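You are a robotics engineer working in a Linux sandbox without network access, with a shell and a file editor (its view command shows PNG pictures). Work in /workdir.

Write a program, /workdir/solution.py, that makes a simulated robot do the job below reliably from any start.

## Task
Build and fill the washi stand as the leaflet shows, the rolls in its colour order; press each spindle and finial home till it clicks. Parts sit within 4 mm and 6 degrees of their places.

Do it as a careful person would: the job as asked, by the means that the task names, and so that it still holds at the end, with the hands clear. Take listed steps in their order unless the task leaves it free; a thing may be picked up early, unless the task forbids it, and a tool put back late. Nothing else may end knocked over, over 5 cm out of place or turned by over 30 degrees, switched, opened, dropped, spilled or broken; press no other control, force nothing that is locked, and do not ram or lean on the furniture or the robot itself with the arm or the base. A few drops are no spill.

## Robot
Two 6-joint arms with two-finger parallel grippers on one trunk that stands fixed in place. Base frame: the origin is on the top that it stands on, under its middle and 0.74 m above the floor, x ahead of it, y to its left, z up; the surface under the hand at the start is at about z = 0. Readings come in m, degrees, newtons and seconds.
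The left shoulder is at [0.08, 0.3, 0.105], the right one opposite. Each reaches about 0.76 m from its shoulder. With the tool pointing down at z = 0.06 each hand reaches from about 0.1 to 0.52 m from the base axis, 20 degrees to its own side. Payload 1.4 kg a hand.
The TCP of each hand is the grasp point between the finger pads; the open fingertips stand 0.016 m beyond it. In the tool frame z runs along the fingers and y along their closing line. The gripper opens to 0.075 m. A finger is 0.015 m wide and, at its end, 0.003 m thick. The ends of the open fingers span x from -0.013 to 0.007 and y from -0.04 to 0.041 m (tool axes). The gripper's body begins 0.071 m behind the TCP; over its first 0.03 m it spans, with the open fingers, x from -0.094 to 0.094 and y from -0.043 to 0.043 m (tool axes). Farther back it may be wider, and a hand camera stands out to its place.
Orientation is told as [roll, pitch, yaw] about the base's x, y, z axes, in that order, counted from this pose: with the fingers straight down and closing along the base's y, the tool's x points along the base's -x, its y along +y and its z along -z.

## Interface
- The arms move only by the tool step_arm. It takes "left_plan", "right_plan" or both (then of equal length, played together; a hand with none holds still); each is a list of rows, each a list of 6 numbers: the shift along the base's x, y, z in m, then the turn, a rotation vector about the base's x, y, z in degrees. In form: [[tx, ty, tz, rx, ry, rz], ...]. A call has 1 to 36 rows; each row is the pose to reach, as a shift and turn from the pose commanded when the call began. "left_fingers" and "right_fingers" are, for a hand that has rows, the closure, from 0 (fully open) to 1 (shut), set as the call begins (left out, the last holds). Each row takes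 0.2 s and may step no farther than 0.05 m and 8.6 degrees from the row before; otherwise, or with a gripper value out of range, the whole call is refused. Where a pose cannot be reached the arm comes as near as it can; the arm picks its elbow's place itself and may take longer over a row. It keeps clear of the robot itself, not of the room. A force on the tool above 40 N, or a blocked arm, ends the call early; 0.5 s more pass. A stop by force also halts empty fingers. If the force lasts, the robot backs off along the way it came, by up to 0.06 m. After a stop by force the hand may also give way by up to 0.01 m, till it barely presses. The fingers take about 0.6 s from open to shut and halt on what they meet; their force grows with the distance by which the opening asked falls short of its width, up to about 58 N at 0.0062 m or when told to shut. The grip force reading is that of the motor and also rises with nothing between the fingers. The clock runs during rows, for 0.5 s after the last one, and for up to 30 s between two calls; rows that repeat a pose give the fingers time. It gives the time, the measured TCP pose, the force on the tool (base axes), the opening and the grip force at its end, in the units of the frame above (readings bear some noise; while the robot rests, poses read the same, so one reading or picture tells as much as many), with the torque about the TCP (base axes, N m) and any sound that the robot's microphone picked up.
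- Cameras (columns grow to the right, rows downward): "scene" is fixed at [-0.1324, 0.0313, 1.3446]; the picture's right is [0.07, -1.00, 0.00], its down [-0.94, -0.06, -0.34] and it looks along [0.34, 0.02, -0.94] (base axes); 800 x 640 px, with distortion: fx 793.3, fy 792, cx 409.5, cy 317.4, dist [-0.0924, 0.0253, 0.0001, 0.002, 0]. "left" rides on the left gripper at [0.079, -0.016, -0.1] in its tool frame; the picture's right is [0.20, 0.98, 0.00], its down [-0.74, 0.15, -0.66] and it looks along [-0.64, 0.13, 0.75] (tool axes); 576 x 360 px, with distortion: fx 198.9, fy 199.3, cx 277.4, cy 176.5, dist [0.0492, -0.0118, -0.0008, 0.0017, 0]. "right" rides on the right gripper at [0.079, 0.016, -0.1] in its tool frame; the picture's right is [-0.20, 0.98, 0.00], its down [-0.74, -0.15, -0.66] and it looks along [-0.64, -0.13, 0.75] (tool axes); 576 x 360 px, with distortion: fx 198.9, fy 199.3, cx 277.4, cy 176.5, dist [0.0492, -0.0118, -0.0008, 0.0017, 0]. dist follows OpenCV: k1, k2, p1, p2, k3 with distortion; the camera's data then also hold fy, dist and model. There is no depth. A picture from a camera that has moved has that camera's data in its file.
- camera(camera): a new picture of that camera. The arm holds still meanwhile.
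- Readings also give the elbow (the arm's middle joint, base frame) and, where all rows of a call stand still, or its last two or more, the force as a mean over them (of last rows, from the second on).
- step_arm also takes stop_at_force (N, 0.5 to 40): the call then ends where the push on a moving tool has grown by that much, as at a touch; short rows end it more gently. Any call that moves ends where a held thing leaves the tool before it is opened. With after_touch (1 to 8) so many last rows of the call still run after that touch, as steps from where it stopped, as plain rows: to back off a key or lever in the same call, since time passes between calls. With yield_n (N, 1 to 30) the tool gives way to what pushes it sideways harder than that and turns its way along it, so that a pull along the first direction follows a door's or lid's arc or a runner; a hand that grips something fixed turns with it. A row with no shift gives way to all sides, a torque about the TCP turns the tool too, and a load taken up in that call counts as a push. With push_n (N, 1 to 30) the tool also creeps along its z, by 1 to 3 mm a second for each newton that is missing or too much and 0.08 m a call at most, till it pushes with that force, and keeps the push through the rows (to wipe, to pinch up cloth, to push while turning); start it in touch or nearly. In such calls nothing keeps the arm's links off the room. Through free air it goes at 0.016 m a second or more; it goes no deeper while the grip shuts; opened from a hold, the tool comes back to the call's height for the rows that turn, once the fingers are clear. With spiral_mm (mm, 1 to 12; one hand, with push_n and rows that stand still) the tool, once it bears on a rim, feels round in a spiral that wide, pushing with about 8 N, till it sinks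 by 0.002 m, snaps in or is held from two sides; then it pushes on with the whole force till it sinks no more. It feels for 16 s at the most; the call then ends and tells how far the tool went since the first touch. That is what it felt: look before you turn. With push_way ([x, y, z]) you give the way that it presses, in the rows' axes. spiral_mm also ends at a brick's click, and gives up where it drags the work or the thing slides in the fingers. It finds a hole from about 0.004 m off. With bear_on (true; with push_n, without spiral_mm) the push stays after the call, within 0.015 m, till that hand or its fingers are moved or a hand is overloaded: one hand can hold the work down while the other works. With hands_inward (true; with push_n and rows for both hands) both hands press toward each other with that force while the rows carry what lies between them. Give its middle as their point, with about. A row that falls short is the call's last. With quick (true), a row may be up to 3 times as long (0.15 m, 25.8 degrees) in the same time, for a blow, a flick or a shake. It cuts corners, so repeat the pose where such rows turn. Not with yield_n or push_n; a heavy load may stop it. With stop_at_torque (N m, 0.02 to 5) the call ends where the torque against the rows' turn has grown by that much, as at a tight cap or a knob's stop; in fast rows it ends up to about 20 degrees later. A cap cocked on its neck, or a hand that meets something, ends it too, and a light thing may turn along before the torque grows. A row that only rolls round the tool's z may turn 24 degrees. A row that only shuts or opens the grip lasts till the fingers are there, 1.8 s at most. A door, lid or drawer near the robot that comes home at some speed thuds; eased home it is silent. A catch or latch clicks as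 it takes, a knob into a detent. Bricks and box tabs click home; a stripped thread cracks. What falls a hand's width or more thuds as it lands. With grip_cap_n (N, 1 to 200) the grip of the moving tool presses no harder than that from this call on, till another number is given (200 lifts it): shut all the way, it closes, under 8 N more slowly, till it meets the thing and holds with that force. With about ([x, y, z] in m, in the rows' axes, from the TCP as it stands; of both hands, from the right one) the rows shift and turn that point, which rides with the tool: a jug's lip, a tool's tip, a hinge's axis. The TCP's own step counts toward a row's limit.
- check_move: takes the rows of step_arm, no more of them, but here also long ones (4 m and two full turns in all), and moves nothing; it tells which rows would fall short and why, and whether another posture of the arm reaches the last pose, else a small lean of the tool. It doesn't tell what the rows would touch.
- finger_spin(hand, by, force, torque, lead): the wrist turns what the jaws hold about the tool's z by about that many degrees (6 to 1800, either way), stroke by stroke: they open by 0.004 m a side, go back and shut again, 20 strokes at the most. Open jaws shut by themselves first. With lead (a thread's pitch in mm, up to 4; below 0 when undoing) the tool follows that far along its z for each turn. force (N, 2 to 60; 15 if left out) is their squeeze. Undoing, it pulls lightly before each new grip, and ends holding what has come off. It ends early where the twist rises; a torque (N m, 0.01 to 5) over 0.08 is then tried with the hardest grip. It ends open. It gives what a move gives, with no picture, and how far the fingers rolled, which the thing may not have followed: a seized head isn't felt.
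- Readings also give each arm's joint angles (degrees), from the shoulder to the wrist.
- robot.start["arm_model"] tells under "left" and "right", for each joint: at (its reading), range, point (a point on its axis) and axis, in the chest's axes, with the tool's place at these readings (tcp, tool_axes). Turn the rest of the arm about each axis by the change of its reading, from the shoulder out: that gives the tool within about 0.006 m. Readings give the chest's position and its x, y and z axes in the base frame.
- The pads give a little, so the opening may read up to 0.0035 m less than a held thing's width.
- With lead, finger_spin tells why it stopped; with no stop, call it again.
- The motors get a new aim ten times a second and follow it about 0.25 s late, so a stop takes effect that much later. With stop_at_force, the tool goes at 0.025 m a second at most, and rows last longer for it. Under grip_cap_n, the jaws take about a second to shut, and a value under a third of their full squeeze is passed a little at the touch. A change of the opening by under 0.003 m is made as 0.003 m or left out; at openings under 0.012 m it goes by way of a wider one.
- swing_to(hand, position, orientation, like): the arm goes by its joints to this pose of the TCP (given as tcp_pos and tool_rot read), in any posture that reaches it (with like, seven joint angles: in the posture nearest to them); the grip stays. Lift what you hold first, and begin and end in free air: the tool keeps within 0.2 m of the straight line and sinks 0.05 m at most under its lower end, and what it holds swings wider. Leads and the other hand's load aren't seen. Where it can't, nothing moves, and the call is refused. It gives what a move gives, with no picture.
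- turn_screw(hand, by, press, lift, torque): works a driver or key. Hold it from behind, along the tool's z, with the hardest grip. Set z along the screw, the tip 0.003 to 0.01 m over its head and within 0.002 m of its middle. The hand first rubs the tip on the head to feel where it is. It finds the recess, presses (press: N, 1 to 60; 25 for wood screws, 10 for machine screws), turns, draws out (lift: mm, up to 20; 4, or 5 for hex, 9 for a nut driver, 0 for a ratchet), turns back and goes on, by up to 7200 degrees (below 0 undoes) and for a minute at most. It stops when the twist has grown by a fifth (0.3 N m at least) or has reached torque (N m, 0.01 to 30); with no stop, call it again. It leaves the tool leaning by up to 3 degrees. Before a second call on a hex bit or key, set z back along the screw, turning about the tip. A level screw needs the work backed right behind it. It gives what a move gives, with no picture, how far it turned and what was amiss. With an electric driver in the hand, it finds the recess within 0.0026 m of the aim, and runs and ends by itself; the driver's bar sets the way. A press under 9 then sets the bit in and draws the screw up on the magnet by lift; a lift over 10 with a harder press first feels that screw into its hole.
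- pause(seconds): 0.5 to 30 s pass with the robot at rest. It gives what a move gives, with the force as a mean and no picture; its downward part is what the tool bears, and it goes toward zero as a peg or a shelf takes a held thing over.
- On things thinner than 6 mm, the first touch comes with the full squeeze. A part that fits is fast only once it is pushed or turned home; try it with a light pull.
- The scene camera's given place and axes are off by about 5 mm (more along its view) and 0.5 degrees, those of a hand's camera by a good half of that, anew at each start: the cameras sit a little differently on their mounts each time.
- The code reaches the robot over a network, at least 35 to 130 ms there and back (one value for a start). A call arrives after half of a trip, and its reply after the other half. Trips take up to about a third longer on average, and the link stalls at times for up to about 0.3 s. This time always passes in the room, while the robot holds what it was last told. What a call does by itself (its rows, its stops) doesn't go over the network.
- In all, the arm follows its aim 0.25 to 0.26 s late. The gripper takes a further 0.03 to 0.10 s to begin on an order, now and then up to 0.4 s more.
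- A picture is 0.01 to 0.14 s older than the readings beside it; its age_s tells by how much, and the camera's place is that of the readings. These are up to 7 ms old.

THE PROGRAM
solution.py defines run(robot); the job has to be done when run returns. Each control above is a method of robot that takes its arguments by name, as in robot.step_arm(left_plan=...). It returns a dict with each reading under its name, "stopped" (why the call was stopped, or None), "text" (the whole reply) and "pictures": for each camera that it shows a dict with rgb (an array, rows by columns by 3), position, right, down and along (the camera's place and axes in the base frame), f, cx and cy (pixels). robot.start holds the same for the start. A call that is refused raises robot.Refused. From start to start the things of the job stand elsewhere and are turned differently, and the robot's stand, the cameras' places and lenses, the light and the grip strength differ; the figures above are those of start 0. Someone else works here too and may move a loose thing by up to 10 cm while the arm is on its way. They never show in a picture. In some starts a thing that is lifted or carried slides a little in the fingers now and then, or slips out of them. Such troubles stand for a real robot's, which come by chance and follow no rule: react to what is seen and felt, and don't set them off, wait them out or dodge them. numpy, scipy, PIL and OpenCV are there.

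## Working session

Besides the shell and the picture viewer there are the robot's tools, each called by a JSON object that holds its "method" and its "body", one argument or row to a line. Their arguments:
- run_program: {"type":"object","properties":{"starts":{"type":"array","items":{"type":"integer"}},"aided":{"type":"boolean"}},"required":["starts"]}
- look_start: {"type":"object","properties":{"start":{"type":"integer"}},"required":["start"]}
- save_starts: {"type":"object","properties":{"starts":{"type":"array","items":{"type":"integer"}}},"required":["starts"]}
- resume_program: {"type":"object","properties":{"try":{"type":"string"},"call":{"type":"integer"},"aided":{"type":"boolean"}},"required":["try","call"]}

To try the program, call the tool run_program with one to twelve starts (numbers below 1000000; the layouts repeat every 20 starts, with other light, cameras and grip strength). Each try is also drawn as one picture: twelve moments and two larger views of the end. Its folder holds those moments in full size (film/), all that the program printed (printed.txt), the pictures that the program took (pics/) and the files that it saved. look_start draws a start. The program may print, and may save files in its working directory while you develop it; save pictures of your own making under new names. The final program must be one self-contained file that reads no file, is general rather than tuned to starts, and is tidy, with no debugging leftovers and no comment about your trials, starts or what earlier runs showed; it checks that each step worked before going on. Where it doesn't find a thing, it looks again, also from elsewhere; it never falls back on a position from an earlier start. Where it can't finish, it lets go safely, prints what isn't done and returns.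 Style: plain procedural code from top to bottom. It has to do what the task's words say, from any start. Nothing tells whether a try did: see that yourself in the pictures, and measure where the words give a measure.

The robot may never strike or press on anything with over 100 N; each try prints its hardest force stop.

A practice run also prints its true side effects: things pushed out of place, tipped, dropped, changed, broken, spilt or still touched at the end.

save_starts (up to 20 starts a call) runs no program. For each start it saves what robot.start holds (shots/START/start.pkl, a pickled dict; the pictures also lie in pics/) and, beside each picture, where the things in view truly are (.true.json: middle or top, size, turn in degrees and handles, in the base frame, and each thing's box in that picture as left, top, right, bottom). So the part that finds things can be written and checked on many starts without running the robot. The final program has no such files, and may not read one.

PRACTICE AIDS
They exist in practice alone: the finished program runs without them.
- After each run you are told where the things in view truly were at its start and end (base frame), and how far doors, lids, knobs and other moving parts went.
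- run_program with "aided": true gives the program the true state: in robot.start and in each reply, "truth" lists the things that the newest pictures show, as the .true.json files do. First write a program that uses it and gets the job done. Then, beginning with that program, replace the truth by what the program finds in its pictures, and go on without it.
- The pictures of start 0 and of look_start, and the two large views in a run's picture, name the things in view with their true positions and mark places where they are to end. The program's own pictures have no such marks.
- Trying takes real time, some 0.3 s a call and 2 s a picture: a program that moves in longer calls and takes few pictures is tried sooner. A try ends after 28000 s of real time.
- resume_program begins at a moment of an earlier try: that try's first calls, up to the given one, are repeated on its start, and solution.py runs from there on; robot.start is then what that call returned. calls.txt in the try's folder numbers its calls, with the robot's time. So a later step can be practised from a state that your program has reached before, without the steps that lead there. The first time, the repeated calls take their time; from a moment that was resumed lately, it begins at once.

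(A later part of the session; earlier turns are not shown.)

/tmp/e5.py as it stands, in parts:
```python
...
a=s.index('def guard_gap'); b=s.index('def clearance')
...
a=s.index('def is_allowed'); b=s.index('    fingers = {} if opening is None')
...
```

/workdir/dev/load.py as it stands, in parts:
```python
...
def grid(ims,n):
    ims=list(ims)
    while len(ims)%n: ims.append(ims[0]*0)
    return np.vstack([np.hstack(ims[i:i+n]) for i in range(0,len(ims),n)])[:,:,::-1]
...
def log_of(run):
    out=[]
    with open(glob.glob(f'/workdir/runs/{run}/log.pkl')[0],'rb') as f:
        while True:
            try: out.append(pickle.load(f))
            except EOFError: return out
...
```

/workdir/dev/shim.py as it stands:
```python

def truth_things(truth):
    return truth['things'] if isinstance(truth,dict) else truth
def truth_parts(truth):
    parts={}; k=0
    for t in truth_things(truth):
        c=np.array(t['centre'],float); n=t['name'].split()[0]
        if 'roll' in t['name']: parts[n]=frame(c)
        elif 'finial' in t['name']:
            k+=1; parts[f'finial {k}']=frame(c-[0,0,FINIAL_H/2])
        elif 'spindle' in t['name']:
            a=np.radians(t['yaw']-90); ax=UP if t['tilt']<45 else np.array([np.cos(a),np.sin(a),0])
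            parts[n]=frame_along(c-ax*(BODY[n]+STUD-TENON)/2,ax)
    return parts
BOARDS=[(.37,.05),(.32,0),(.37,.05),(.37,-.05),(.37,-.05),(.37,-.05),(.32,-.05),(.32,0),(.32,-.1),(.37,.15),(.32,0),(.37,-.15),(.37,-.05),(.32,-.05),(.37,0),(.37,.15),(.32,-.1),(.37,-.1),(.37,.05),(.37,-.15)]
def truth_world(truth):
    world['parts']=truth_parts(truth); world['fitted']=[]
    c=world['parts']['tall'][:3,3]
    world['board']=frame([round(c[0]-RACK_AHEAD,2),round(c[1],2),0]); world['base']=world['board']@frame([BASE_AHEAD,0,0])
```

```bash
cd /workdir && cat src/60_handling.py src/70_run.py
```

```text
# ---------------------------------------------------------------- looking for parts

def ready(robot, hand):
    """Get the other arm out of the way and, the first time, learn this arm's errors at the base."""
    park(robot, OTHER[hand])
    settled = 3 * arms[hand]['trued']
    for distance, swing in [(0.18, 0), (0.12, 0.7), (0.12, -0.7), (0.15, 0.3), (0.15, -0.3), (0.22, 0)]:
        tool = viewpoint(hand, seat_of('medium')[:3, 3], distance, swing) if settled < 3 else None
        if tool is not None:
            travel(robot, hand, tool)
            settled += look(robot, hand)['settled']
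    if settled < 2:
        raise Failed(f'the {hand} camera does not make out the board')
    arms[hand]['trued'] = True


def look_at(robot, spot, distance, swing=0.0):
    """A view of a spot from the nearer hand that can get one, or None."""
    for hand in sorted(SIDE, key=lambda hand: -SIDE[hand] * spot[1]):
        tool = viewpoint(hand, spot, distance, swing)
        if tool is not None:
            ready(robot, hand)
            travel(robot, hand, tool, FULL_OPENING)
            return look(robot, hand)
    return None


def overview(robot):
    """A view from the scene camera with both arms drawn in."""
    for hand in SIDE:
        park(robot, hand)
    return scene_view(robot.camera(camera='scene')['pictures']['scene'])


def search(robot, wanted):
    """Look for parts where they were last, from the scene camera, then all over with the hands."""
    middle = world['board'][:3, 3]
    lasts = [world['last seen'].pop(name) * [1, 1, 0] for name in wanted if name in world['last seen']]
    spots = [np.array([x, y, 0]) for y in middle[1] + np.array([0.36, 0.12, -0.12, -0.36])
             for x in (0.12, middle[0] - 0.03, middle[0] + 0.16)]
    for spot, swing in ([(spot, 0) for spot in lasts] + [(None, 0)]
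                        + [(spot, swing) for swing in (0, 0.8, -0.8) for spot in spots]):
        if not set(wanted) & set(missing_parts()):
            break
        if spot is None:
            view, spot, reach = overview(robot), middle, 0.7
        else:
            view, reach = look_at(robot, spot, 0.17, swing), 0.2
        for odd in (False, True) if view else ():
            names = [name for name in missing_parts() if name in world['handled'] or not odd]
            spot_parts(view, names, spot, reach, odd, world['mirages'])
    return not set(wanted) & set(missing_parts())


def check_on(view, name):
    """Review the surroundings of a part and tell whether it is seen about where it was thought to be."""
    before = middle_of(name, world['parts'][name])
    unconfirmed, twin = review(view, before, 0.15), name
    if kind_of(name) == 'finial':               # they are all alike, so the nearest one gets the name
        twins = [twin for twin in FINIALS.values() if twin in loose_parts() and twin in world['parts']]
        twin = min(twins, default=name,
                   key=lambda twin: np.linalg.norm(middle_of(twin, world['parts'][twin]) - before))
        poses = {new: world['parts'].pop(old) for new, old in {name: twin, twin: name}.items()
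                 if old in world['parts']}
        world['parts'].update(poses)
    if name not in world['parts']:
        world['mirages'].append((name, before))
        return False
    return twin not in unconfirmed and np.linalg.norm(middle_of(name, world['parts'][name]) - before) < 0.03


def is_in_place(view, name):
    """Whether the picture shows a part, by its outline and its colour, within 4 mm of its place."""
    view, solids = seeking(view, name), table_solids(but=[name])
    found = fit_part(view, name, place_of(name)[0], spread_of([1.5, 1.5, 0.1], 1.2), solids,
                     0.5 * (kind_of(name) == 'finial'))
    colour = colour_match(view, name, found['pose'], solids)
    return (found['merit'] > 0.45 and colour > 0.35 and found['merit'] + colour > 1.1
            and np.linalg.norm(found['step'][3:]) < 0.004)


def is_on_stand(robot, name):
    """Look for a part in its place, from more than one side if need be, and note the outcome."""
    seat = place_of(name)[0]
    for swing in (0, 0.8, -0.8):
        view = look_at(robot, seat[:3, 3], 0.09, swing)
        if view and is_in_place(view, name):
            world['parts'][name] = place_of(name)[0]
            return True
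    if name in world['parts'] and np.linalg.norm(world['parts'][name][:3, 3] - seat[:3, 3]) < 0.02:
        world['last seen'][name] = world['parts'].pop(name)[:3, 3]
    return False


# ---------------------------------------------------------------- taking and leaving

def close_on(robot, hand, name, tool, width, excess=0.002):
    """From just above a part, go down round it and grip it; it may feel wider by the excess."""
    settle(robot, hand, backed_off(tool, 0.018), 0.0015)
    for slack in (0.012, 0.007, 0.005, 0.004):
        glide(robot, hand, tool)
        off = difference(true_tool(hand), tool)[3:]
        if off[2] > slack:
            shift(robot, hand, 0.04)
            raise Failed('the fingers do not get down round it')
        if np.linalg.norm(off * [1, 1, 0.6]) < 0.0012:
            break
    set_fingers(robot, hand, 0, 200 if kind_of(name) != 'roll' else 18 if width == width_of(name) else 7)
    world['handled'].add(name)
    if not -0.0045 < arms[hand]['opening'] - width < excess:
        set_fingers(robot, hand, width + WIDE)
        raise Failed('the fingers did not close on it')
    arms[hand].update(holds=(name, centred(name, inverse(true_tool(hand)) @ world['parts'][name])),
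                      gripped=arms[hand]['opening'])


def locate(robot, name):
    """Find a part and make sure of it, and of what lies around it, from straight above."""
    for swing in (0, 0.3, -0.6, 0.9, -1.2, 1.5):
        if not search(robot, [name]):
            world['mirages'].clear()
            raise Failed('it is nowhere to be seen')
        view = look_at(robot, middle_of(name, world['parts'][name]), 0.1, swing)
        if view and check_on(view, name):
            return
    if name in world['parts']:
        world['mirages'].append((name, middle_of(name, world['parts'].pop(name))))
    raise Failed('it could not be made out from close by')


def take(robot, name, aside=False):
    """Pick up a located part; give the hand, and the pose to leave it in unless it goes to its place."""
    for spare in np.linspace(0.006, 0.001, 10):
        move = plan_move(name, world['hand'], aside)
        if move['merit'] < 0:
            raise Failed('no grip on it is within reach')
        hand, above = move['hand'], backed_off(move['tool'], 0.045)
        world['bad grips'].append((hand, move['tool']))
        ready(robot, hand)
        set_fingers(robot, hand, move['opening'])
        if is_allowed(robot, hand, above, move['tool'], spare):
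            break
    else:
        raise Failed('the robot is in its own way')
    world['hand'] = hand
    travel(robot, hand, above)
    view = look(robot, hand)
    found = fit_resting(seeking(view, name), name, world['parts'][name], table_solids(but=[name]))
    if (found['score'] < 3 and found['merit'] < 0.55) or np.linalg.norm(found['step'][3:]) > 0.008:
        check_on(view, name)
        raise Failed('it is not where it was')
    world['parts'][name] = found['pose']
    close_on(robot, hand, name, found['motion'] @ move['tool'], move['width'])
    world['bad grips'].pop()
    world['clicked'] = False
    glide(robot, hand, raised(true_tool(hand), HOVER))
    measure_hold(look(robot, hand), hand, 3)
    return hand, move['rest']


def measure_hold(view, hand, doubt=1):
    """Measure how the part sits between the fingers; tell how far it had shifted, or None if unseen."""
    name, held = arms[hand]['holds']
    view = seeking(dict(view, blockers=gripper_solids(view['tool'], arms[hand]['opening'])), name)
    fits = []
    for degrees, millimetres, bonus in [(doubt, 0.5 * doubt, 0.22), (6, 3, 0), (12, 5, 0)]:
        spread = spread_of([0.6, degrees, 0.6], [millimetres, 0.5, millimetres], view['tool'][:3, :3])
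        found = fit_part(view, name, view['tool'] @ held, spread, table_solids(),
                         pivot=place(view['tool'], PINCH))
        colour = colour_match(view, name, found['pose'], table_solids())
        fits.append(dict(found, worth=found['merit'] + found['share'] + colour + bonus))
    best = max(fits, key=lambda found: found['worth'])
    if best['share'] < 0.4:
        return None
    arms[hand]['holds'] = name, inverse(view['tool']) @ best['pose']
    return np.linalg.norm(best['step'] * [0.03, 0.03, 0.03, 1, 1, 1])


def leaving_tool(hand, pose, rise):
    """The best tool pose that brings the part, as it is held now, to this pose, or None."""
    name, held = arms[hand]['holds']
    for higher in (0, 0.002, 0.005):
        grips = {'poses': inverse(held)[None], 'width': arms[hand]['gripped']}
        ways = best_turns(hand, name, raised(pose, higher), grips, (NARROW,), rise)
        if ways['merit'][0] > 0:
            return ways['tools'][0]
    return None


def let_go(robot, hand, pose, rise):
    name = arms[hand]['holds'][0]
    arms[hand]['holds'], world['parts'][name] = None, pose
    set_fingers(robot, hand, arms[hand]['gripped'] + NARROW + 0.002)
    glide(robot, hand, backed_off(true_tool(hand), rise))


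def put_down(robot, hand, wanted=None):
    """Lay the held part on open ground, in the wanted pose if that can be done."""
    name = arms[hand]['holds'][0]
    for pose in ([] if wanted is None else [wanted]) + free_poses(name):
        tool = leaving_tool(hand, pose, HOVER)
        if tool is None:
            continue
        travel(robot, hand, raised(tool, 0.04))
        view = look(robot, hand)
        measure_hold(view, hand)
        review(view, pose[:3, 3], 0.12)
        if distance_to(middle_of(name, pose), table_solids()[1:]) < 0.04:
            continue
        tool = tool_for(hand, pose, tool)
        settle(robot, hand, raised(tool, 0.008), 0.002)
        glide(robot, hand, tool)
        return let_go(robot, hand, pose, HOVER)
    put_down_anyhow(robot, hand)


def put_down_anyhow(robot, hand):
    """Let go of the held part just over open ground, however it sits in the fingers."""
    name, held = arms[hand]['holds']
    balls = hand_balls(hand, arms[hand]['opening'] + WIDE, arms[hand]['holds'])
    for pose in free_poses(name):
        tools = frame(pose[:3, 3]) @ TURNS @ frame(0 * UP, TOOL_DOWN)
        tools = raised(tools, ground(pose[:3, 3]) + 0.003 - place(tools[0], balls[:, :3])[:, 2].min())
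        gap = clearance(hand, tools, balls, table_solids() + room_solids(hand))
        room = leeway(hand, tools, arms[hand]['opening'] + WIDE) * (gap > 0.001)
        if room.max() > 10:
            travel(robot, hand, raised(tools[room.argmax()], 0.03))
            settle(robot, hand, tools[room.argmax()], 0.002, 3)
            return let_go(robot, hand, true_tool(hand) @ held, HOVER)
    raise Failed('there is no place to lay it down')


# ---------------------------------------------------------------- putting on

def aim(robot, hand, offset, tool):
    """Look at the stand and at the held part, and bring the part to an offset from its place."""
    name = arms[hand]['holds'][0]
    for _ in range(4):
        before = world['base']
        view = look(robot, hand)
        stand, shifted = fit_stand(view, 0.3, 1), measure_hold(view, hand)
        if shifted is None or stand['merit'] < 0.25:
            raise Failed('it or the stand is not seen clearly')
        move_stand(stand['motion'])
        if length_held(*arms[hand]['holds']) < 0.0055:
            raise Failed('it has slid to the fingertips')
        if shifted < 0.003 and np.abs(world['base'] - before).max() < 0.01:
            tool = tool_for(hand, frame(offset) @ place_of(name)[0], tool)
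            settle(robot, hand, tool, 0.001 if kind_of(name) == 'roll' else 0.0006)
            return tool
        tool = bring_over(robot, hand)
    raise Failed('it keeps shifting')


def bring_over(robot, hand):
    seat, rise = place_of(arms[hand]['holds'][0])
    tool = leaving_tool(hand, seat, rise + 0.015)
    if tool is None:
        raise Failed('it sits too badly in the fingers')
    tool = tool_for(hand, raised(seat, rise + 0.015), tool)
    travel(robot, hand, tool)
    return tool


def off_place(hand):
    """The offset of the held part from its place."""
    name, held = arms[hand]['holds']
    return (true_tool(hand) @ held - place_of(name)[0])[:3, 3]


def sink(robot, hand, height, force):
    """Lower the held part toward a height, free to give way sideways and with so much force at most."""
    name, held = arms[hand]['holds']
    start, joints, tool = arms[hand]['read'], arms[hand]['joints'], true_tool(hand)
    give = joint_torques(hand, start, (start @ held)[:3, 3]) / JOINT_STIFFNESS
    depth = off_place(hand)[2] - height
    path = joints_for(hand, raised(tool, -np.linspace(0, depth, int(abs(depth) / 0.006) + 2)[1:]))
    poses = arm_chain(hand, path[[*range(len(path)), -1]])[0]
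    stopped, push = step(robot, hand, poses)['stopped'], 0
    while not stopped and push < force and off_place(hand)[2] > height + 0.002:
        push, origin = push + 2, poses[-1]
        poses = arm_chain(hand, path[[-1, -1]] + push * give)[0]
        stopped = step(robot, hand, poses, origin)['stopped']
    short = off_place(hand)[2] - height
    if not stopped and apart(poses[-1], arms[hand]['read']) > 0.012:
        # Ease off, or the arm would spring down when the fingers open.
        step(robot, hand, np.linspace(poses[-1], arms[hand]['read'], 5)[1:], poses[-1])
    return short


def thread_roll(robot, hand):
    """Slide the held roll down its spindle and leave it there."""
    name = arms[hand]['holds'][0]
    tool, rise = bring_over(robot, hand), place_of(name)[1]
    for _ in range(3):
        tool = aim(robot, hand, rise * UP, tool)
        seat = place_of(name)[0]
        tips = place(tool_for(hand, seat, tool), hand_balls(hand, arms[hand]['opening'])[:, :3])[:, 2].min()
        if (sink(robot, hand, rise - STUD - 0.008, 6) < 0.004
                and sink(robot, hand, 0.001 + max(BASE_TOP + 0.001 - tips, 0), 0) < 0.009):
            return let_go(robot, hand, seat, rise + 0.02)
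        settle(robot, hand, tool_for(hand, raised(seat, rise + 0.008), tool), 0.003)
    raise Failed('it catches on the spindle')


def start_in(robot, hand):
    """Set the held spindle into its hole, or the held finial onto its stud, with light touches.

    Each touch is made where the hole most likely is after the misses so far.
    """
    tool, rise = bring_over(robot, hand), place_of(arms[hand]['holds'][0])[1]
    tool, rim = aim(robot, hand, (rise + 0.008) * UP, tool), rise
    spots = np.mgrid[-10:11, -10:11, 0:1].reshape(3, -1).T * 0.0005
    odds = np.exp(-(spots**2).sum(1) / 0.0025**2 - (spots @ tool[:3, 1])**2 / 0.002**2)
    for _ in range(14):
        tool = aim(robot, hand, spots[odds.argmax()] + (rim + 0.003) * UP, tool)
        sink(robot, hand, rim - 0.005, 0)
        touch = off_place(hand)
        for radius in (0.003, 0.006):
            if off_place(hand)[2] > rise - 0.004:
                feel_round(robot, hand, radius)
        if off_place(hand)[2] < rise - 0.003 and sink(robot, hand, 0.002, 4) < 0.6 * rise - 0.002:
            return
        odds *= 1 - 0.9 * np.exp(-((spots - touch)[:, :2]**2).sum(1) / 0.0012**2)
        rim = np.clip(touch[2], rise - 0.002, rise + 0.004)
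        shift(robot, hand, 0.011)
    raise Failed('it does not go in')


def feel_round(robot, hand, radius):
    """Move the hand's command once round a level circle."""
    angles = np.linspace(0, 2.2 * np.pi, 13)
    shifts = radius * np.column_stack([np.cos(angles), np.sin(angles), 0 * angles])
    step(robot, hand, frame(np.vstack([shifts, np.zeros((2, 3))])) @ arms[hand]['read'])


def wrist_lever(hand, tool, point):
    return np.abs(joint_torques(hand, tool, point)[..., 3:]).max(-1)


def grip_to_press(robot, name):
    """Take hold of a part that sits loose in its place, in the way that loads a wrist least."""
    seat, grips, moves = place_of(name)[0], grip_sets(name)[0], []
    for hand, ways in ways_at(name, seat, grips).items():
        worth = np.minimum(ways['merit'], 0.7) - 8 * wrist_lever(hand, ways['tools'], seat[:3, 3])
        k = np.where(ways['merit'] > 0, worth, -9).argmax()
        if ways['merit'][k] > 0:
            moves.append((worth[k] + 0.15 * (hand == world['hand']), hand, ways['tools'][k], ways['opening'][k]))
    if not moves:
        raise Failed('no grip on it is within reach')
    _, hand, tool, opening = max(moves, key=lambda move: move[0])
    ready(robot, hand)
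    travel(robot, hand, raised(tool, 0.045), opening)
    view = look(robot, hand)
    move_stand(fit_stand(view, 0.3, 1)['motion'])
    if not is_in_place(view, name):
        raise Failed('it has not stayed in its place')
    tool = place_of(name)[0] @ inverse(seat) @ tool
    close_on(robot, hand, name, raised(tool, 0.002), grips['width'], 0.004)
    return hand


def press(robot, hand):
    """Press the held part straight down, harder and harder, till it clicks; then ease off."""
    name, held = arms[hand]['holds']
    start, joints = arms[hand]['read'], arms[hand]['joints']
    give = joint_torques(hand, start, (start @ held)[:3, 3]) / JOINT_STIFFNESS
    sunk, origin = frame(-UP * np.clip(off_place(hand)[2], 0, 0.005)), start
    force = 0
    while not world['clicked'] and force < 36:
        force += 6
        poses = sunk @ arm_chain(hand, joints + np.outer([force - 3, force, force], give))[0]
        if step(robot, hand, poses, origin)['stopped']:
            return
        origin = poses[-1]
    step(robot, hand, sunk @ arm_chain(hand, joints + np.outer([*range(force - 6, -1, -6), 0], give))[0], origin)




# ---------------------------------------------------------------- the job

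def press_home(robot, name, hand):
    """Press a part that sits in its place till it clicks, with a new grip where that is needed."""
    for again in range(3):
        if world['clicked']:
            break
        if name in held_parts() and (again or wrist_lever(hand, true_tool(hand), place_of(name)[0][:3, 3]) > 0.075):
            let_go(robot, hand, raised(place_of(name)[0], 0.002), 0.04)
        if name not in held_parts():
            hand = grip_to_press(robot, name)
        press(robot, hand)
    if not world['clicked']:
        raise Failed('it does not click')
    if name in held_parts():
        let_go(robot, hand, place_of(name)[0], 0.045)
    return hand


def make_room(robot, name):
    """If a part can hardly be gripped, deal first with the neighbour that is most in the way."""
    parts, gains = world['parts'], {}
    now = max(best_take(name, parts[name]), 0)
    for other in loose_parts() if now < 0.25 else []:
        if other != name and other in parts and apart(parts[other], parts[name]) < 0.16:
            there = parts[other]
            parts[other] = raised(there, 1)
            gains[other] = best_take(name, parts[name]) - now + 0.17 * (other == 'tall')
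            parts[other] = there
    other = max(gains, key=gains.get, default=None)
    if other is None or gains[other] < 0.2:
        return False
    if other == 'tall':                         # the spindles may go in in any order
        add_part(robot, other)
    else:
        locate(robot, other)
        put_down(robot, *take(robot, other, aside=True))
    return True


def free_hands(robot):
    for hand in SIDE:
        if arms[hand]['holds']:
            put_down(robot, hand)


def add_part(robot, name):
    """Get one part to its place and see it there, trying again when something goes wrong."""
    troubles, offered = [], False
    for _ in range(16):
        try:
            offered, hand = offered and name not in held_parts(), world['hand']
            free_hands(robot)
            offered = offered and is_on_stand(robot, name)
            if not offered:
                locate(robot, name)
                if (troubles or name in SPINDLES[:2]) and make_room(robot, name):
                    continue
                hand, rest = take(robot, name)
                if rest is not None:
                    put_down(robot, hand, rest)
                    continue
                offered = True
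                (thread_roll if kind_of(name) == 'roll' else start_in)(robot, hand)
            if kind_of(name) != 'roll':
                hand = press_home(robot, name, hand)
            if not (is_in_place(look(robot, hand), name) or is_on_stand(robot, name)):
                raise Failed('it is not seen in its place')
            world['fitted'].append(name)
            world['clicked'] = False
            return
        except (Failed, robot.Refused) as why:
            print(f'{name}: {why}')
            troubles.append(str(why))
            if troubles.count(str(why)) > 4:
                break
    raise Failed(f'{name} could not be put in its place')


def run(robot):
    take_readings(robot.start)
    for hand in SIDE:
        fit_mount(make_view(hand, robot.start['pictures'][hand]), hand)
    try:
        spot_parts(scene_view(robot.start['pictures']['scene']), PARTS, world['board'][:3, 3], 0.7)
        search(robot, PARTS)
    except (Failed, robot.Refused) as why:
        print(f'First survey: {why}')
    try:
        if 'scene camera' not in world:
            overview(robot)
        for name in PARTS:
            if name not in world['fitted']:
                add_part(robot, name)
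        print('The stand is built and filled.')
    except (Failed, robot.Refused) as why:
        print(f'Stopped: {why}. Not done:', ', '.join(name for name in PARTS if name not in world['fitted']))
    for hand in SIDE:
        try:
            free_hands(robot)
            park(robot, hand)
        except (Failed, robot.Refused) as why:
            print(f'The {hand} arm could not be drawn in: {why}')
```

```bash
cd /workdir && cat dev/tr.sh; ls runs | tail -15; bash dev/tr.sh 026_start136 30 60 | cut -c1-200; cat dev/trace.py
```

```text
awk -v a=$2 -v b=$3 -F'[][]' '$2>=a && $2<=b' /workdir/runs/$1/trace.txt | cut -c1-200; echo
024_start79
024_start96
025_start56
026_start116
026_start136
026_start56
026_start62
026_start63
026_start64
026_start65
026_start66
026_start67
026_start68
026_start69
026_start70
[30]    look r 560/0.87 0.3d 1.2mm stand 289/0.91 
[30]    hold 124 m0.71/0.73 s0.87 shift 0.1
[33]   sink 10 short 1.2 off [-0.7 -0.2 11.2] F [ 0.6 -0.6 -0.3]
[34]   feel 0.003 off [ 0.   0.4 10. ]
[35]   sink 2 short 0.2 off [-0.   0.3  2.2] F [0.7 0.4 0.1]
[42]   HEARD snap None ['add_part', 'add_part', 'press']
[42]   press True lever 0.069 h 0.8 F [-2.4  0.  -2.2] after [-2.4  0.  -2.2]
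[45]    look r 401/0.49 0.4d 1.6mm stand 37/0.00 
[45]    in place tall False 151 m0.13 [0.6 2.6 1.7] c0.63
[47] STAND MOVED [270.8 -85.2]
[47]    look r 574/0.78 0.0d 0.2mm stand 167/0.81 
[47]    in place tall True 114 m0.68 [ 0.3  0.2 -0.1] c0.90
[47] DONE tall t 39
[49]    look r 493/0.75 0.2d 0.7mm stand 0/0.00 
[49]    spot right  ['short'] missing ['teal']
[49]  plan short 0.37 right at [465.4 -62.5  19.9] ax [-0.05, 1.0, -0.0] lean 130 w10 o18 RELAY
[53]    look r 437/0.84 0.2d 1.8mm stand 153/0.89 
[53]    refit 24 m0.75 c0.94 [-0.4 -0.6  0.2]
[58]   gripped short 0.0084 off [-0.8  0.3  0.9]
[60]    look r 457/0.83 0.2d 1.3mm stand 162/0.91 
[60]    hold 22 m0.65/0.69 s0.86 shift 0.4


def _trace():
    import functools, builtins
    G=globals(); S={'robot':None}
    def P(*a):
        if 'f' not in S: S['f']=open('/dev/null' if hasattr(type(S['robot']),'replays') else 'trace.txt','w')
        builtins.print(f"[{S['robot'].n if S['robot'] else 0}]",*a,flush=True,file=S['f'])
    def P2(*a): P('!!',*a); builtins.print(f"[{S['robot'].n if S['robot'] else 0}]",*a,flush=True)
    G['print']=P2; G['_S']=S
    def wrap(name,after):
        f=G[name]
        def g(*a,**k):
            S.setdefault('in',[]).append(name); t=time.process_time()
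            try: r=f(*a,**k)
            finally: S['in'].pop(); S.setdefault('cpu',{}); S['cpu'][name]=S['cpu'].get(name,0)+time.process_time()-t
            after(r,*a,**k); return r
        G[name]=g
    mm=lambda v:(np.asarray(v)*1000).round(1)
    def fit_(r,view,*a):
        S['fit']=r; S.setdefault('fits',[]).append(r)
    wrap('fit',fit_)
    def sv(r,view,h): S['sv']=f"{S['fit']['count']}/{S['fit']['share']:.2f} {np.degrees(np.linalg.norm(S['fit']['step'][:3])):.1f}d {np.linalg.norm(S['fit']['step'][3:])*1000:.1f}mm"
    wrap('settle_view',sv)
    def fs(r,view,*a): S['st']=f"{r['count']}/{r['merit']:.2f}"
    wrap('fit_stand',fs)
    wrap('look',lambda v,robot,h:P('   look',h[0],S['sv'],'stand',S.get('st'),'' if v['settled'] else 'UNSETTLED'))
    wrap('follow_stand',lambda r,v:r and P('STAND MOVED',mm(world['base'][:2,3])))
    def pm(m,name,*a,**k):
        P(' plan',name,f"{m['merit']:.2f}",*([m['hand'],'at',mm(middle_of(name,world['parts'][name])),'ax',world['parts'][name][:3,2].round(2).tolist(),f"lean {np.degrees(np.arctan2(*(-world['parts'][name][:3,2]@m['tool'][:3,[0,2]]))):.0f} w{m['width']*1000:.0f} o{m['opening']*1000:.0f}",'RELAY' if m['rest'] is not None else ''] if 'hand' in m else []))
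    wrap('plan_move',pm)
    def fr(r,view,name,*a):
        if not any(x in S['in'] for x in ('spot_parts',)): P(f"   refit {r['score']:.0f} m{r['merit']:.2f} c{r['colour']:.2f}",mm(r['step'][3:]))
    wrap('fit_resting',fr)
    wrap('spot_parts',lambda r,v,names,c,reach,odd=False,m=():names and P('   spot',v['name'],'odd' if odd else '',r if len(r)<9 else len(r),'missing',missing_parts()))
    def mh(r,view,h,d=1):
        a,_,b=S['fits'][-3:]; H=arms[h]['holds'][1]; P(f"   hold {a['count']} m{a['merit']:.2f}/{b['merit']:.2f} s{a['share']:.2f} shift",None if r is None else round(r*1000,1))
    wrap('measure_hold',mh)
    wrap('feel_round',lambda r,robot,h,rad:P('  feel',rad,'off',mm((true_tool(h)@arms[h]['holds'][1])[:3,3]-place_of(arms[h]['holds'][0])[0][:3,3])))
    def sk(r,robot,h,height,force):
        name,H=arms[h]['holds']; T=true_tool(h)@H
        P('  sink',f'{height*1000:.0f} short {r*1000:.1f}','off',mm(T[:3,3]-place_of(name)[0][:3,3]),'F',arms[h]['force'])
    wrap('sink',sk)
    wrap('press',lambda r,robot,h:P('  press',world['clicked'],f"lever {wrist_lever(h,true_tool(h),place_of(arms[h]['holds'][0])[0][:3,3]):.3f} h {off_place(h)[2]*1000:.1f} F",S.get('F'),'after',arms[h]['force']))
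    def st(r,robot,h,*a,**k):
        if 'press' in S['in'] and (r.get('heard') or arms[h]['force'][2]>28): S['F']=arms[h]['force']
        if r.get('heard') or r['stopped']: P('  HEARD' if r.get('heard') else '  STOP',r.get('heard'),r['stopped'],S['in'])
    wrap('step',st)
    def ip(r,view,name): P(f"   in place {name} {bool(r)} {S['fit']['count']} m{S['fit']['merit']:.2f}",mm(S['fit']['step'][3:]),f"c{S.get('cm',0):.2f}")
    wrap('colour_match',lambda r,*a:S.update(cm=r))
    wrap('is_in_place',ip)
    wrap('is_allowed',lambda r,*a:r or P('  NOT ALLOWED',getattr(S['robot'],'last',{}).get('text','')[:200]))
    wrap('close_on',lambda r,robot,h,name,tool,w,*a:P('  gripped',name,arms[h]['opening'],'off',mm(difference(tool,true_tool(h))[3:])))
    wrap('route',lambda *a:None); wrap('best_take',lambda r,n,p:None)
    wrap('add_part',lambda r,robot,name:P('DONE',name,'t',round(time.process_time())))
    run0=G['run']
    def run(robot):
        S['robot']=robot=robot if hasattr(type(robot),'replays') else Rec(robot)
        try: run0(robot)
        finally: P('cpu',{k:round(v) for k,v in S['cpu'].items() if v>3},round(time.process_time()))
    G['run']=run
_trace()
```

```bash
cd /workdir && grep -n -i "slipped\|does not go in\|stopped" runs/026_start*/printed.txt | cut -c1-200; cat dev/load.py; cat dev/ed.py; cat dev/build.sh; cat dev/rec.py
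```

```text
runs/026_start116/printed.txt:2:[383] black: the right arm was stopped: stopped in row 3 (right hand): the arm was blocked (arm near the robot's body); the commanded pose is now the measured one
runs/026_start116/printed.txt:4:[403] black: it slipped from the fingers
runs/026_start116/printed.txt:5:[601] finial 1: it does not go in
runs/026_start136/printed.txt:1:[362] black: it slipped from the fingers
runs/026_start136/printed.txt:2:[377] black: it slipped from the fingers
import pickle,time,sys,glob,json
for f in sorted(glob.glob('/workdir/src/[0-9]*.py')): exec(compile(open(f).read(),f,'exec'))
np.set_printoptions(precision=3,suppress=True,linewidth=160)
def start_of(s): return pickle.load(open(f'/workdir/shots/{s}/start.pkl','rb'))
def grid(ims,n):
    ims=list(ims)
    while len(ims)%n: ims.append(ims[0]*0)
    return np.vstack([np.hstack(ims[i:i+n]) for i in range(0,len(ims),n)])[:,:,::-1]
exec(open('/workdir/dev/rec.py').read())
np.set_printoptions(precision=2)
def log_of(run):
    out=[]
    with open(glob.glob(f'/workdir/runs/{run}/log.pkl')[0],'rb') as f:
        while True:
            try: out.append(pickle.load(f))
            except EOFError: return out
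exec(open('/workdir/dev/shim.py').read())
_L={}
def state(run,n):
    """the program's knowledge just after call n of a run (needs dev/rp.py or the run's own state.pkl); gives the view if it was a picture"""
    if run not in _L:
        import os
        p=f'/workdir/runs/{run}/state.pkl'
        if os.path.exists(p):
            S={}
            with open(p,'rb') as f:
                while True:
                    try: k,x=pickle.load(f); S[k]=x
                    except EOFError: break
        else: S=pickle.load(open(f'/tmp/state_{run}.pkl','rb'))
        _L[run]=log_of(run),S
    L,S=_L[run]; v,w,a=copy.deepcopy(S[n]); world.clear(); world.update(w); arms.clear(); arms.update(a)
    if v is None: return None
    view=make_view(v['name'],L[n][2]['pictures'][v['name']]); view.update(v); return add_colours(view)
def drawn(v,scale=2,names=None):
    eye=v['camera'][:3,3]
    im=overlay(v,visible_edges(v,np.vstack([board_outline(world['board']),stand_outline(eye)]),table_solids()),scale,(0,255,0))
    for n,P in world['parts'].items():
        if n not in held_parts() and n not in world['fitted']:
            im=overlay(v,visible_edges(v,part_outline(n,P,eye),table_solids()),scale,(0,255,255),im)
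    a=arms.get(v['name'])
    if a and a['holds']:
        n,H=a['holds']; P=v['tool']@H
        im=overlay(v,visible_edges(dict(v,blockers=gripper_solids(v['tool'],a['opening'])),part_outline(n,P,eye),part_solids(n,P)),scale,(255,0,255),im)
    return im
class Ed:
    def __init__(s,p): s.p='/workdir/src/'+p; s.s=open(s.p).read()
    def rep(s,a,b):
        assert s.s.count(a)==1,(s.s.count(a),a); s.s=s.s.replace(a,b); s.save(); return s
    def cut(s,a,b,new=''):
        i=s.s.index(a); j=s.s.index(b,i+1) if b else len(s.s); s.s=s.s[:i]+new+s.s[j:]; s.save(); return s
    def save(s): open(s.p,'w').write(s.s)
cd /workdir; cat src/*.py dev/rec.py dev/trace.py $@ > solution.py; python3 -m pyflakes solution.py 2>/dev/null | head; python3 -c "import runpy; runpy.run_path('solution.py')"

import pickle, time, copy
np.set_printoptions(precision=1,suppress=True,linewidth=160)
class Rec:
    """records every reply so that a run can be replayed offline"""
    def __init__(s,robot):
        s.r=robot; s.start=robot.start; s.Refused=robot.Refused; s.f=open('log.pkl','wb'); s.n=0; pickle.dump(('start',{},robot.start),s.f)
    def __getattr__(s,name):
        def call(**kw):
            r=getattr(s.r,name)(**kw); s.n+=1; pickle.dump((name,kw,r),s.f); s.f.flush(); s.last=r
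            if 'truth' in r and r['truth']: s.truth=r['truth']
            return r
        return call
def overlay(view,edges,scale=2,colour=(255,0,255),im=None):
    if im is None: im=cv2.resize(np.clip(view['image'],0,255).astype(np.uint8),None,fx=scale,fy=scale,interpolation=cv2.INTER_CUBIC)
    for u,v in project(view,edges[:,0]): cv2.circle(im,(int(round((u+.5)*scale-.5)),int(round((v+.5)*scale-.5))),1 if scale>2 else 0,colour,-1)
    return im
```

```bash
cd /workdir && export OMP_NUM_THREADS=1 OPENBLAS_NUM_THREADS=1 && sed -n 28,52p runs/026_start136/calls.txt | cut -c1-200; python3 - <<'E'
exec(open('dev/load.py').read())
L=log_of('026_start136')
ims=[]
for n in range(28,50):
    name,kw,r=L[n]
    print(n,name,r.get('t'),r.get('right_tcp_pos'),r.get('right_wrist_force'),r.get('right_width'),r.get('heard'))
    if name=='camera': ims.append(r['pictures'][kw['camera']]['rgb'])
cv2.imwrite('/tmp/a.png',grid(ims[:4],2))
E
```

```text
28 61.2 s step_arm
29 62.3 s step_arm
30 62.4 s camera
31 63.9 s step_arm
32 64.8 s step_arm
33 66.0 s step_arm
34 69.5 s step_arm
35 70.7 s step_arm
36 71.9 s step_arm
37 73.0 s step_arm
38 74.0 s step_arm
39 74.7 s step_arm
40 75.5 s step_arm
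41 76.2 s step_arm
42 78.2 s step_arm
43 79.2 s step_arm
44 80.5 s step_arm
45 80.5 s camera
46 83.1 s step_arm
47 83.1 s camera
48 89.1 s step_arm
49 89.2 s camera
50 97.6 s step_arm
51 97.7 s check_move
52 100.6 s step_arm
28 step_arm 61.2 [0.2398, -0.1782, 0.1108] [0.0, 0.6, -1.0] 0.0242 None
29 step_arm 62.3 [0.2404, -0.1778, 0.1117] [-1.1, 0.7, -4.2] 0.0242 None
30 camera None None None None None
31 step_arm 63.9 [0.2402, -0.179, 0.1073] [-0.5, 0.3, 0.6] 0.0242 None
32 step_arm 64.8 [0.2399, -0.1785, 0.1064] [-0.7, 0.2, -1.3] 0.0242 None
33 step_arm 66.0 [0.2391, -0.1785, 0.0999] [0.6, -0.6, -0.3] 0.0242 None
34 step_arm 69.5 [0.2403, -0.1779, 0.0987] [1.3, 0.7, -0.6] 0.0242 None
35 step_arm 70.7 [0.2403, -0.1779, 0.091] [0.7, 0.4, 0.1] 0.0242 None
36 step_arm 71.9 [0.2393, -0.179, 0.0887] [0.6, 1.1, 6.0] 0.0242 None
37 step_arm 73.0 [0.2381, -0.1786, 0.0879] [0.9, 0.9, 11.3] 0.0242 None
38 step_arm 74.0 [0.2376, -0.1792, 0.0877] [1.4, 1.0, 12.9] 0.0242 None
39 step_arm 74.7 [0.2377, -0.1792, 0.0877] [1.2, 0.5, 12.9] 0.0242 None
40 step_arm 75.5 [0.2367, -0.1791, 0.0861] [0.4, -0.1, 10.9] 0.0242 None
41 step_arm 76.2 [0.2369, -0.1791, 0.0862] [0.6, -0.5, 11.8] 0.0242 None
42 step_arm 78.2 [0.2707, -0.1604, 0.089] [-2.4, 0.0, -2.2] 0.0242 snap
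43 step_arm 79.2 [0.2962, -0.1422, 0.1083] [-0.9, 0.7, -0.9] 0.0343 None
44 step_arm 80.5 [0.299, -0.1402, 0.1578] [-0.9, -0.2, -1.6] 0.0343 None
45 camera None None None None None
46 step_arm 83.1 [0.2245, -0.1886, 0.1555] [0.0, -0.3, -1.4] 0.075 None
47 camera None None None None None
48 step_arm 89.1 [0.4379, -0.0803, 0.1163] [-3.5, -1.4, -0.3] 0.075 None
49 camera None None None None None
```

```bash
cd /workdir && export OMP_NUM_THREADS=1 OPENBLAS_NUM_THREADS=1 && python3 - <<'E'
exec(open('dev/load.py').read())
L=log_of('026_start136')
np.set_printoptions(precision=4)
for n in range(35,45):
    name,kw,r=L[n]
    print(n,name,{k:(np.array(v) if 'plan' in k else v) for k,v in kw.items()}); print('   ',r['text'][:900].replace('\n',' | '))
E
```

```text
35 step_arm {'right_plan': array([[ 0.   ,  0.   , -0.004, -0.   ,  0.   ,  0.   ],
       [ 0.   ,  0.   , -0.008,  0.   ,  0.   ,  0.   ],
       [ 0.   ,  0.   , -0.008,  0.   ,  0.   ,  0.   ]])}
    t: 70.7 | left_tcp_pos: [0.2267, 0.3513, 0.1554] | left_tool_rot: [0.2, -17.9, 17.2] | left_wrist_force: [0.9, -0.1, 0.2] | left_ft_torque: [0.04, -0.02, 0.01] | left_width: 0.075 | left_grasp_force: 0.1 | left_joint angles: [-16.9, -27.8, 0.0, 118.0, 71.8, 90.3, 0.2] | left_elbow: [-0.0391, 0.2699, 0.3391] | right_tcp_pos: [0.2403, -0.1779, 0.091] | right_tool_rot: [0.1, -26.4, 31.2] | right_wrist_force: [0.7, 0.4, 0.1] | right_ft_torque: [-0.02, 0.04, 0.04] | right_width: 0.0242 | right_grasp_force: 55.0 | right_joint angles: [34.6, -27.4, 0.0, 134.2, 46.9, 91.4, 3.1] | right_elbow: [-0.0241, -0.3579, 0.339] | right joints allow a turn about the tool's z of: [120.0, -130.0] | chest position: [0.0, 0.0, 0.105] | chest axes: [[1.0, 0.0, 0.0], [0.0, 1.0, 0.0], [0.0, 0.0, 1.0]]
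36 step_arm {'right_plan': array([[-0.0071, -0.0048, -0.009 , -1.3659,  2.0345,  0.0155],
       [-0.0144, -0.0097, -0.0154, -2.7313,  4.0694,  0.0297],
       [-0.0144, -0.0097, -0.0154, -2.7313,  4.0694,  0.0297]])}
    t: 71.9 | left_tcp_pos: [0.2267, 0.3513, 0.1554] | left_tool_rot: [0.2, -17.9, 17.2] | left_wrist_force: [0.3, 0.4, 1.1] | left_ft_torque: [0.03, 0.0, 0.05] | left_width: 0.075 | left_grasp_force: 0.1 | left_joint angles: [-16.9, -27.8, 0.0, 118.0, 71.8, 90.3, 0.2] | left_elbow: [-0.0391, 0.2699, 0.3391] | right_tcp_pos: [0.2393, -0.179, 0.0887] | right_tool_rot: [0.0, -26.1, 31.1] | right_wrist_force: [0.6, 1.1, 6.0] | right_ft_torque: [-0.02, 0.02, -0.01] | right_width: 0.0242 | right_grasp_force: 55.0 | right_joint angles: [34.6, -27.5, 0.0, 134.8, 46.6, 91.5, 3.1] | right_elbow: [-0.0241, -0.3579, 0.339] | right joints allow a turn about the tool's z of: [120.0, -130.0] | chest position: [0.0, 0.0, 0.105] | chest axes: [[1.0, 0.0, 0.0], [0.0, 1.0, 0.0], [0.0, 0.0, 1.0]]
37 step_arm {'right_plan': array([[-0.0075, -0.005 , -0.0059, -1.3649,  2.0352,  0.0129],
       [-0.015 , -0.0101, -0.0114, -2.7294,  4.0707,  0.0245],
       [-0.015 , -0.0101, -0.0114, -2.7294,  4.0707,  0.0245]])}
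    t: 73.0 | left_tcp_pos: [0.2267, 0.3513, 0.1554] | left_tool_rot: [0.2, -17.9, 17.2] | left_wrist_force: [0.6, 0.1, 0.2] | left_ft_torque: [0.02, -0.01, 0.02] | left_width: 0.075 | left_grasp_force: 0.1 | left_joint angles: [-16.9, -27.8, 0.0, 118.0, 71.8, 90.3, 0.2] | left_elbow: [-0.0391, 0.2699, 0.3391] | right_tcp_pos: [0.2381, -0.1786, 0.0879] | right_tool_rot: [-0.2, -25.9, 31.2] | right_wrist_force: [0.9, 0.9, 11.3] | right_ft_torque: [0.0, -0.01, 0.01] | right_width: 0.0242 | right_grasp_force: 54.1 | right_joint angles: [35.0, -27.4, 0.0, 134.8, 46.7, 91.9, 3.5] | right_elbow: [-0.0231, -0.358, 0.339] | right joints allow a turn about the tool's z of: [130.0, 0.0] | chest position: [0.0, 0.0, 0.105] | chest axes: [[1.0, 0.0, 0.0001], [0.0, 1.0, -0.0001], [-0.0001, 0.0001, 1.0]]
38 step_arm {'right_plan': array([[-0.0077, -0.0052, -0.005 , -1.3641,  2.0358,  0.0102],
       [-0.0155, -0.0105, -0.0096, -2.7278,  4.0718,  0.0191],
       [-0.0155, -0.0105, -0.0096, -2.7278,  4.0718,  0.0191]])}
    t: 74.0 | left_tcp_pos: [0.2267, 0.3513, 0.1554] | left_tool_rot: [0.2, -17.9, 17.2] | left_wrist_force: [0.4, -0.9, -0.1] | left_ft_torque: [-0.04, -0.02, 0.01] | left_width: 0.075 | left_grasp_force: 0.1 | left_joint angles: [-16.9, -27.8, 0.0, 118.0, 71.8, 90.3, 0.2] | left_elbow: [-0.0391, 0.2699, 0.3391] | right_tcp_pos: [0.2376, -0.1792, 0.0877] | right_tool_rot: [0.0, -25.8, 31.0] | right_wrist_force: [1.4, 1.0, 12.9] | right_ft_torque: [0.01, -0.06, 0.0] | right_width: 0.0242 | right_grasp_force: 55.3 | right_joint angles: [34.8, -27.5, 0.0, 134.9, 46.8, 91.7, 3.5] | right_elbow: [-0.0242, -0.3582, 0.339] | right hand out of reach, approached as far as the arm can: row 1 (row 1: the arm would meet the robot's body; short by 0.004 m and 1.0 degrees) | right joints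 allow a turn about the tool's z of: [130.0, 0.0] | chest position: [0.0, 0.0, 0.105] | chest axes: [[1.0, 0.0, 0.0001], [0.0, 1.0, -0.0001], [-0.0001, 0.0001,
39 step_arm {'right_plan': array([[-0.0079, -0.0053, -0.0041, -1.3635,  2.0362,  0.0075],
       [-0.0158, -0.0107, -0.0078, -2.7267,  4.0726,  0.0136],
       [-0.0158, -0.0107, -0.0078, -2.7267,  4.0726,  0.0136]])}
    t: 74.7 | left_tcp_pos: [0.2266, 0.3513, 0.1554] | left_tool_rot: [0.2, -17.9, 17.2] | left_wrist_force: [-0.3, 0.6, 0.2] | left_ft_torque: [0.0, 0.0, 0.03] | left_width: 0.075 | left_grasp_force: 0.2 | left_joint angles: [-16.9, -27.8, 0.0, 118.0, 71.8, 90.2, 0.2] | left_elbow: [-0.0391, 0.2699, 0.3391] | right_tcp_pos: [0.2377, -0.1792, 0.0877] | right_tool_rot: [0.0, -25.8, 31.0] | right_wrist_force: [1.2, 0.5, 12.9] | right_ft_torque: [-0.01, -0.02, -0.04] | right_width: 0.0242 | right_grasp_force: 55.5 | right_joint angles: [34.8, -27.5, 0.0, 135.0, 46.7, 91.7, 3.4] | right_elbow: [-0.0242, -0.3582, 0.339] | right hand out of reach, approached as far as the arm can: row 1 (row 1: the arm would meet the robot's body; short by 0.011 m and 2.0 degrees) | right joints allow a turn about the tool's z of: [130.0, 0.0] | chest position: [0.0, 0.0, 0.105] | chest axes: [[1.0, 0.0, 0.0001], [0.0, 1.0, -0.0001], [-0.0001, 0.0001, 1
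40 step_arm {'right_plan': array([[-0.008 , -0.0054, -0.0032, -1.363 ,  2.0365,  0.0047],
       [-0.0161, -0.0108, -0.006 , -2.7259,  4.0731,  0.008 ],
       [-0.0161, -0.0108, -0.006 , -2.7259,  4.0731,  0.008 ]])}
    t: 75.5 | left_tcp_pos: [0.2265, 0.3512, 0.1554] | left_tool_rot: [0.2, -17.9, 17.2] | left_wrist_force: [0.2, -1.6, 0.0] | left_ft_torque: [0.01, -0.01, 0.06] | left_width: 0.075 | left_grasp_force: 0.0 | left_joint angles: [-16.9, -27.8, 0.0, 118.0, 71.8, 90.2, 0.2] | left_elbow: [-0.0391, 0.2699, 0.3391] | right_tcp_pos: [0.2367, -0.1791, 0.0861] | right_tool_rot: [-0.2, -25.5, 31.2] | right_wrist_force: [0.4, -0.1, 10.9] | right_ft_torque: [0.05, -0.08, -0.01] | right_width: 0.0242 | right_grasp_force: 55.3 | right_joint angles: [35.1, -27.3, 0.0, 135.0, 46.8, 91.8, 3.5] | right_elbow: [-0.0229, -0.3579, 0.3399] | right hand out of reach, approached as far as the arm can: row 1 (row 1: the arm would meet the robot's body; short by 0.009 m and 2.0 degrees) | right joints allow a turn about the tool's z of: [130.0, 0.0] | chest position: [0.0, 0.0, 0.105] | chest axes: [[1.0, 0.0, 0.0001], [0.0, 1.0, -0.0001], [-0.0001, 0.00
41 step_arm {'right_plan': array([[-0.0081, -0.0054, -0.0023, -1.3628,  2.0366,  0.0019],
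       [-0.0161, -0.0109, -0.0042, -2.7255,  4.0733,  0.0024],
       [-0.0161, -0.0109, -0.0042, -2.7255,  4.0733,  0.0024]])}
    t: 76.2 | left_tcp_pos: [0.2265, 0.3512, 0.1554] | left_tool_rot: [0.2, -17.9, 17.2] | left_wrist_force: [0.1, -1.1, 0.8] | left_ft_torque: [0.05, -0.01, 0.05] | left_width: 0.075 | left_grasp_force: 0.1 | left_joint angles: [-16.9, -27.8, 0.0, 118.0, 71.8, 90.2, 0.2] | left_elbow: [-0.0391, 0.2699, 0.3391] | right_tcp_pos: [0.2369, -0.1791, 0.0862] | right_tool_rot: [-0.2, -25.5, 31.2] | right_wrist_force: [0.6, -0.5, 11.8] | right_ft_torque: [0.03, -0.03, 0.02] | right_width: 0.0242 | right_grasp_force: 55.4 | right_joint angles: [35.0, -27.3, 0.0, 135.1, 46.8, 91.8, 3.5] | right_elbow: [-0.0229, -0.3579, 0.3399] | right hand out of reach, approached as far as the arm can: row 1 (row 1: the arm would meet the robot's body; short by 0.009 m and 2.0 degrees) | right joints allow a turn about the tool's z of: [130.0, 0.0] | chest position: [0.0, 0.0, 0.105] | chest axes: [[1.0, 0.0, 0.0001], [0.0, 1.0, -0.0001], [-0.0001, 0.000
42 step_arm {'right_plan': array([[  0.0161,   0.0109,   0.0042,   2.7255,  -4.0733,  -0.0024],
       [  0.0322,   0.0217,   0.0102,   5.4513,  -8.1466,  -0.0104],
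       [  0.048 ,   0.0324,   0.018 ,   8.1773, -12.2195,  -0.0242],
       [  0.0635,   0.0429,   0.0276,  10.904 , -16.2921,  -0.0436],
       [  0.0786,   0.053 ,   0.039 ,  13.6314, -20.3641,  -0.0687],
       [  0.093 ,   0.0627,   0.0521,  16.3598, -24.4355,  -0.0994],
       [  0.093 ,   0.0627,   0.0521,  16.3598, -24.4355,  -0.0994]])}
    t: 78.2 | left_tcp_pos: [0.2265, 0.3512, 0.1554] | left_tool_rot: [0.2, -17.9, 17.2] | left_wrist_force: [0.9, -0.5, 0.3] | left_ft_torque: [0.02, -0.04, 0.03] | left_width: 0.075 | left_grasp_force: 0.0 | left_joint angles: [-16.9, -27.8, 0.0, 118.0, 71.9, 90.2, 0.2] | left_elbow: [-0.0391, 0.2699, 0.3391] | right_tcp_pos: [0.2707, -0.1604, 0.089] | right_tool_rot: [-0.7, -34.5, 32.8] | right_wrist_force: [-2.4, 0.0, -2.2] | right_ft_torque: [-0.5, 0.4, 0.13] | right_width: 0.0242 | right_grasp_force: 55.2 | right_joint angles: [34.4, -26.4, 0.0, 136.9, 35.1, 91.6, 1.2] | right_elbow: [-0.0211, -0.355, 0.3409] | right joints allow a turn about the tool's z of: [120.0, -130.0] | chest position: [0.0, 0.0, 0.105] | chest axes: [[1.0, 0.0, -0.0001], [0.0, 1.0, 0.0], [0.0001, 0.0, 1.0]] | heard: snap
43 step_arm {'right_plan': array([[0., 0., 0., 0., 0., 0.]]), 'grip_cap_n': 200, 'right_fingers': 0.544}
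    t: 79.2 | left_tcp_pos: [0.2265, 0.3512, 0.1554] | left_tool_rot: [0.2, -17.9, 17.2] | left_wrist_force: [0.3, -0.5, 0.3] | left_mean force: [0.24, -0.3, 0.11] | left_ft_torque: [0.02, 0.03, 0.02] | left_width: 0.075 | left_grasp_force: 0.0 | left_joint angles: [-17.0, -27.8, 0.0, 118.0, 71.9, 90.2, 0.2] | left_elbow: [-0.0391, 0.2699, 0.3391] | right_tcp_pos: [0.2962, -0.1422, 0.1083] | right_tool_rot: [0.6, -42.7, 31.0] | right_wrist_force: [-0.9, 0.7, -0.9] | right_mean force: [-0.27, -0.5, -1.12] | right_ft_torque: [-0.08, 0.07, 0.02] | right_width: 0.0343 | right_grasp_force: 0.0 | right_joint angles: [34.4, -26.4, 0.0, 136.3, 27.4, 91.6, 2.4] | right_elbow: [-0.02, -0.3551, 0.341] | right joints allow a turn about the tool's z of: [120.0, -130.0] | chest position: [0.0, 0.0, 0.105] | chest axes: [[1.0, 0.0, 0.0], [0.0, 1.0, 0.0], [0.0, 0.0, 1.0]]
44 step_arm {'right_plan': array([[ 0.0001, -0.0002,  0.015 , -0.0005, -0.0013,  0.    ],
       [ 0.0002, -0.0004,  0.03  , -0.001 , -0.0027,  0.    ],
       [ 0.0003, -0.0006,  0.045 , -0.0015, -0.004 ,  0.    ],
       [ 0.0003, -0.0006,  0.045 , -0.0015, -0.004 ,  0.    ]])}
    t: 80.5 | left_tcp_pos: [0.2265, 0.3512, 0.1554] | left_tool_rot: [0.2, -17.9, 17.2] | left_wrist_force: [-0.4, 0.2, 0.1] | left_ft_torque: [0.01, 0.03, 0.05] | left_width: 0.075 | left_grasp_force: 0.0 | left_joint angles: [-17.0, -27.8, 0.0, 118.0, 71.9, 90.2, 0.2] | left_elbow: [-0.0391, 0.2699, 0.3391] | right_tcp_pos: [0.299, -0.1402, 0.1578] | right_tool_rot: [1.1, -44.3, 30.6] | right_wrist_force: [-0.9, -0.2, -1.6] | right_ft_torque: [-0.01, -0.03, 0.02] | right_width: 0.0343 | right_grasp_force: 0.1 | right_joint angles: [34.2, -27.1, 0.0, 126.2, 36.6, 91.5, 2.6] | right_elbow: [-0.023, -0.3559, 0.3399] | right joints allow a turn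 about the tool's z of: [120.0, -130.0] | chest position: [0.0, 0.0, 0.105] | chest axes: [[1.0, 0.0, 0.0], [0.0, 1.0, 0.0], [0.0, 0.0, 1.0]]
```

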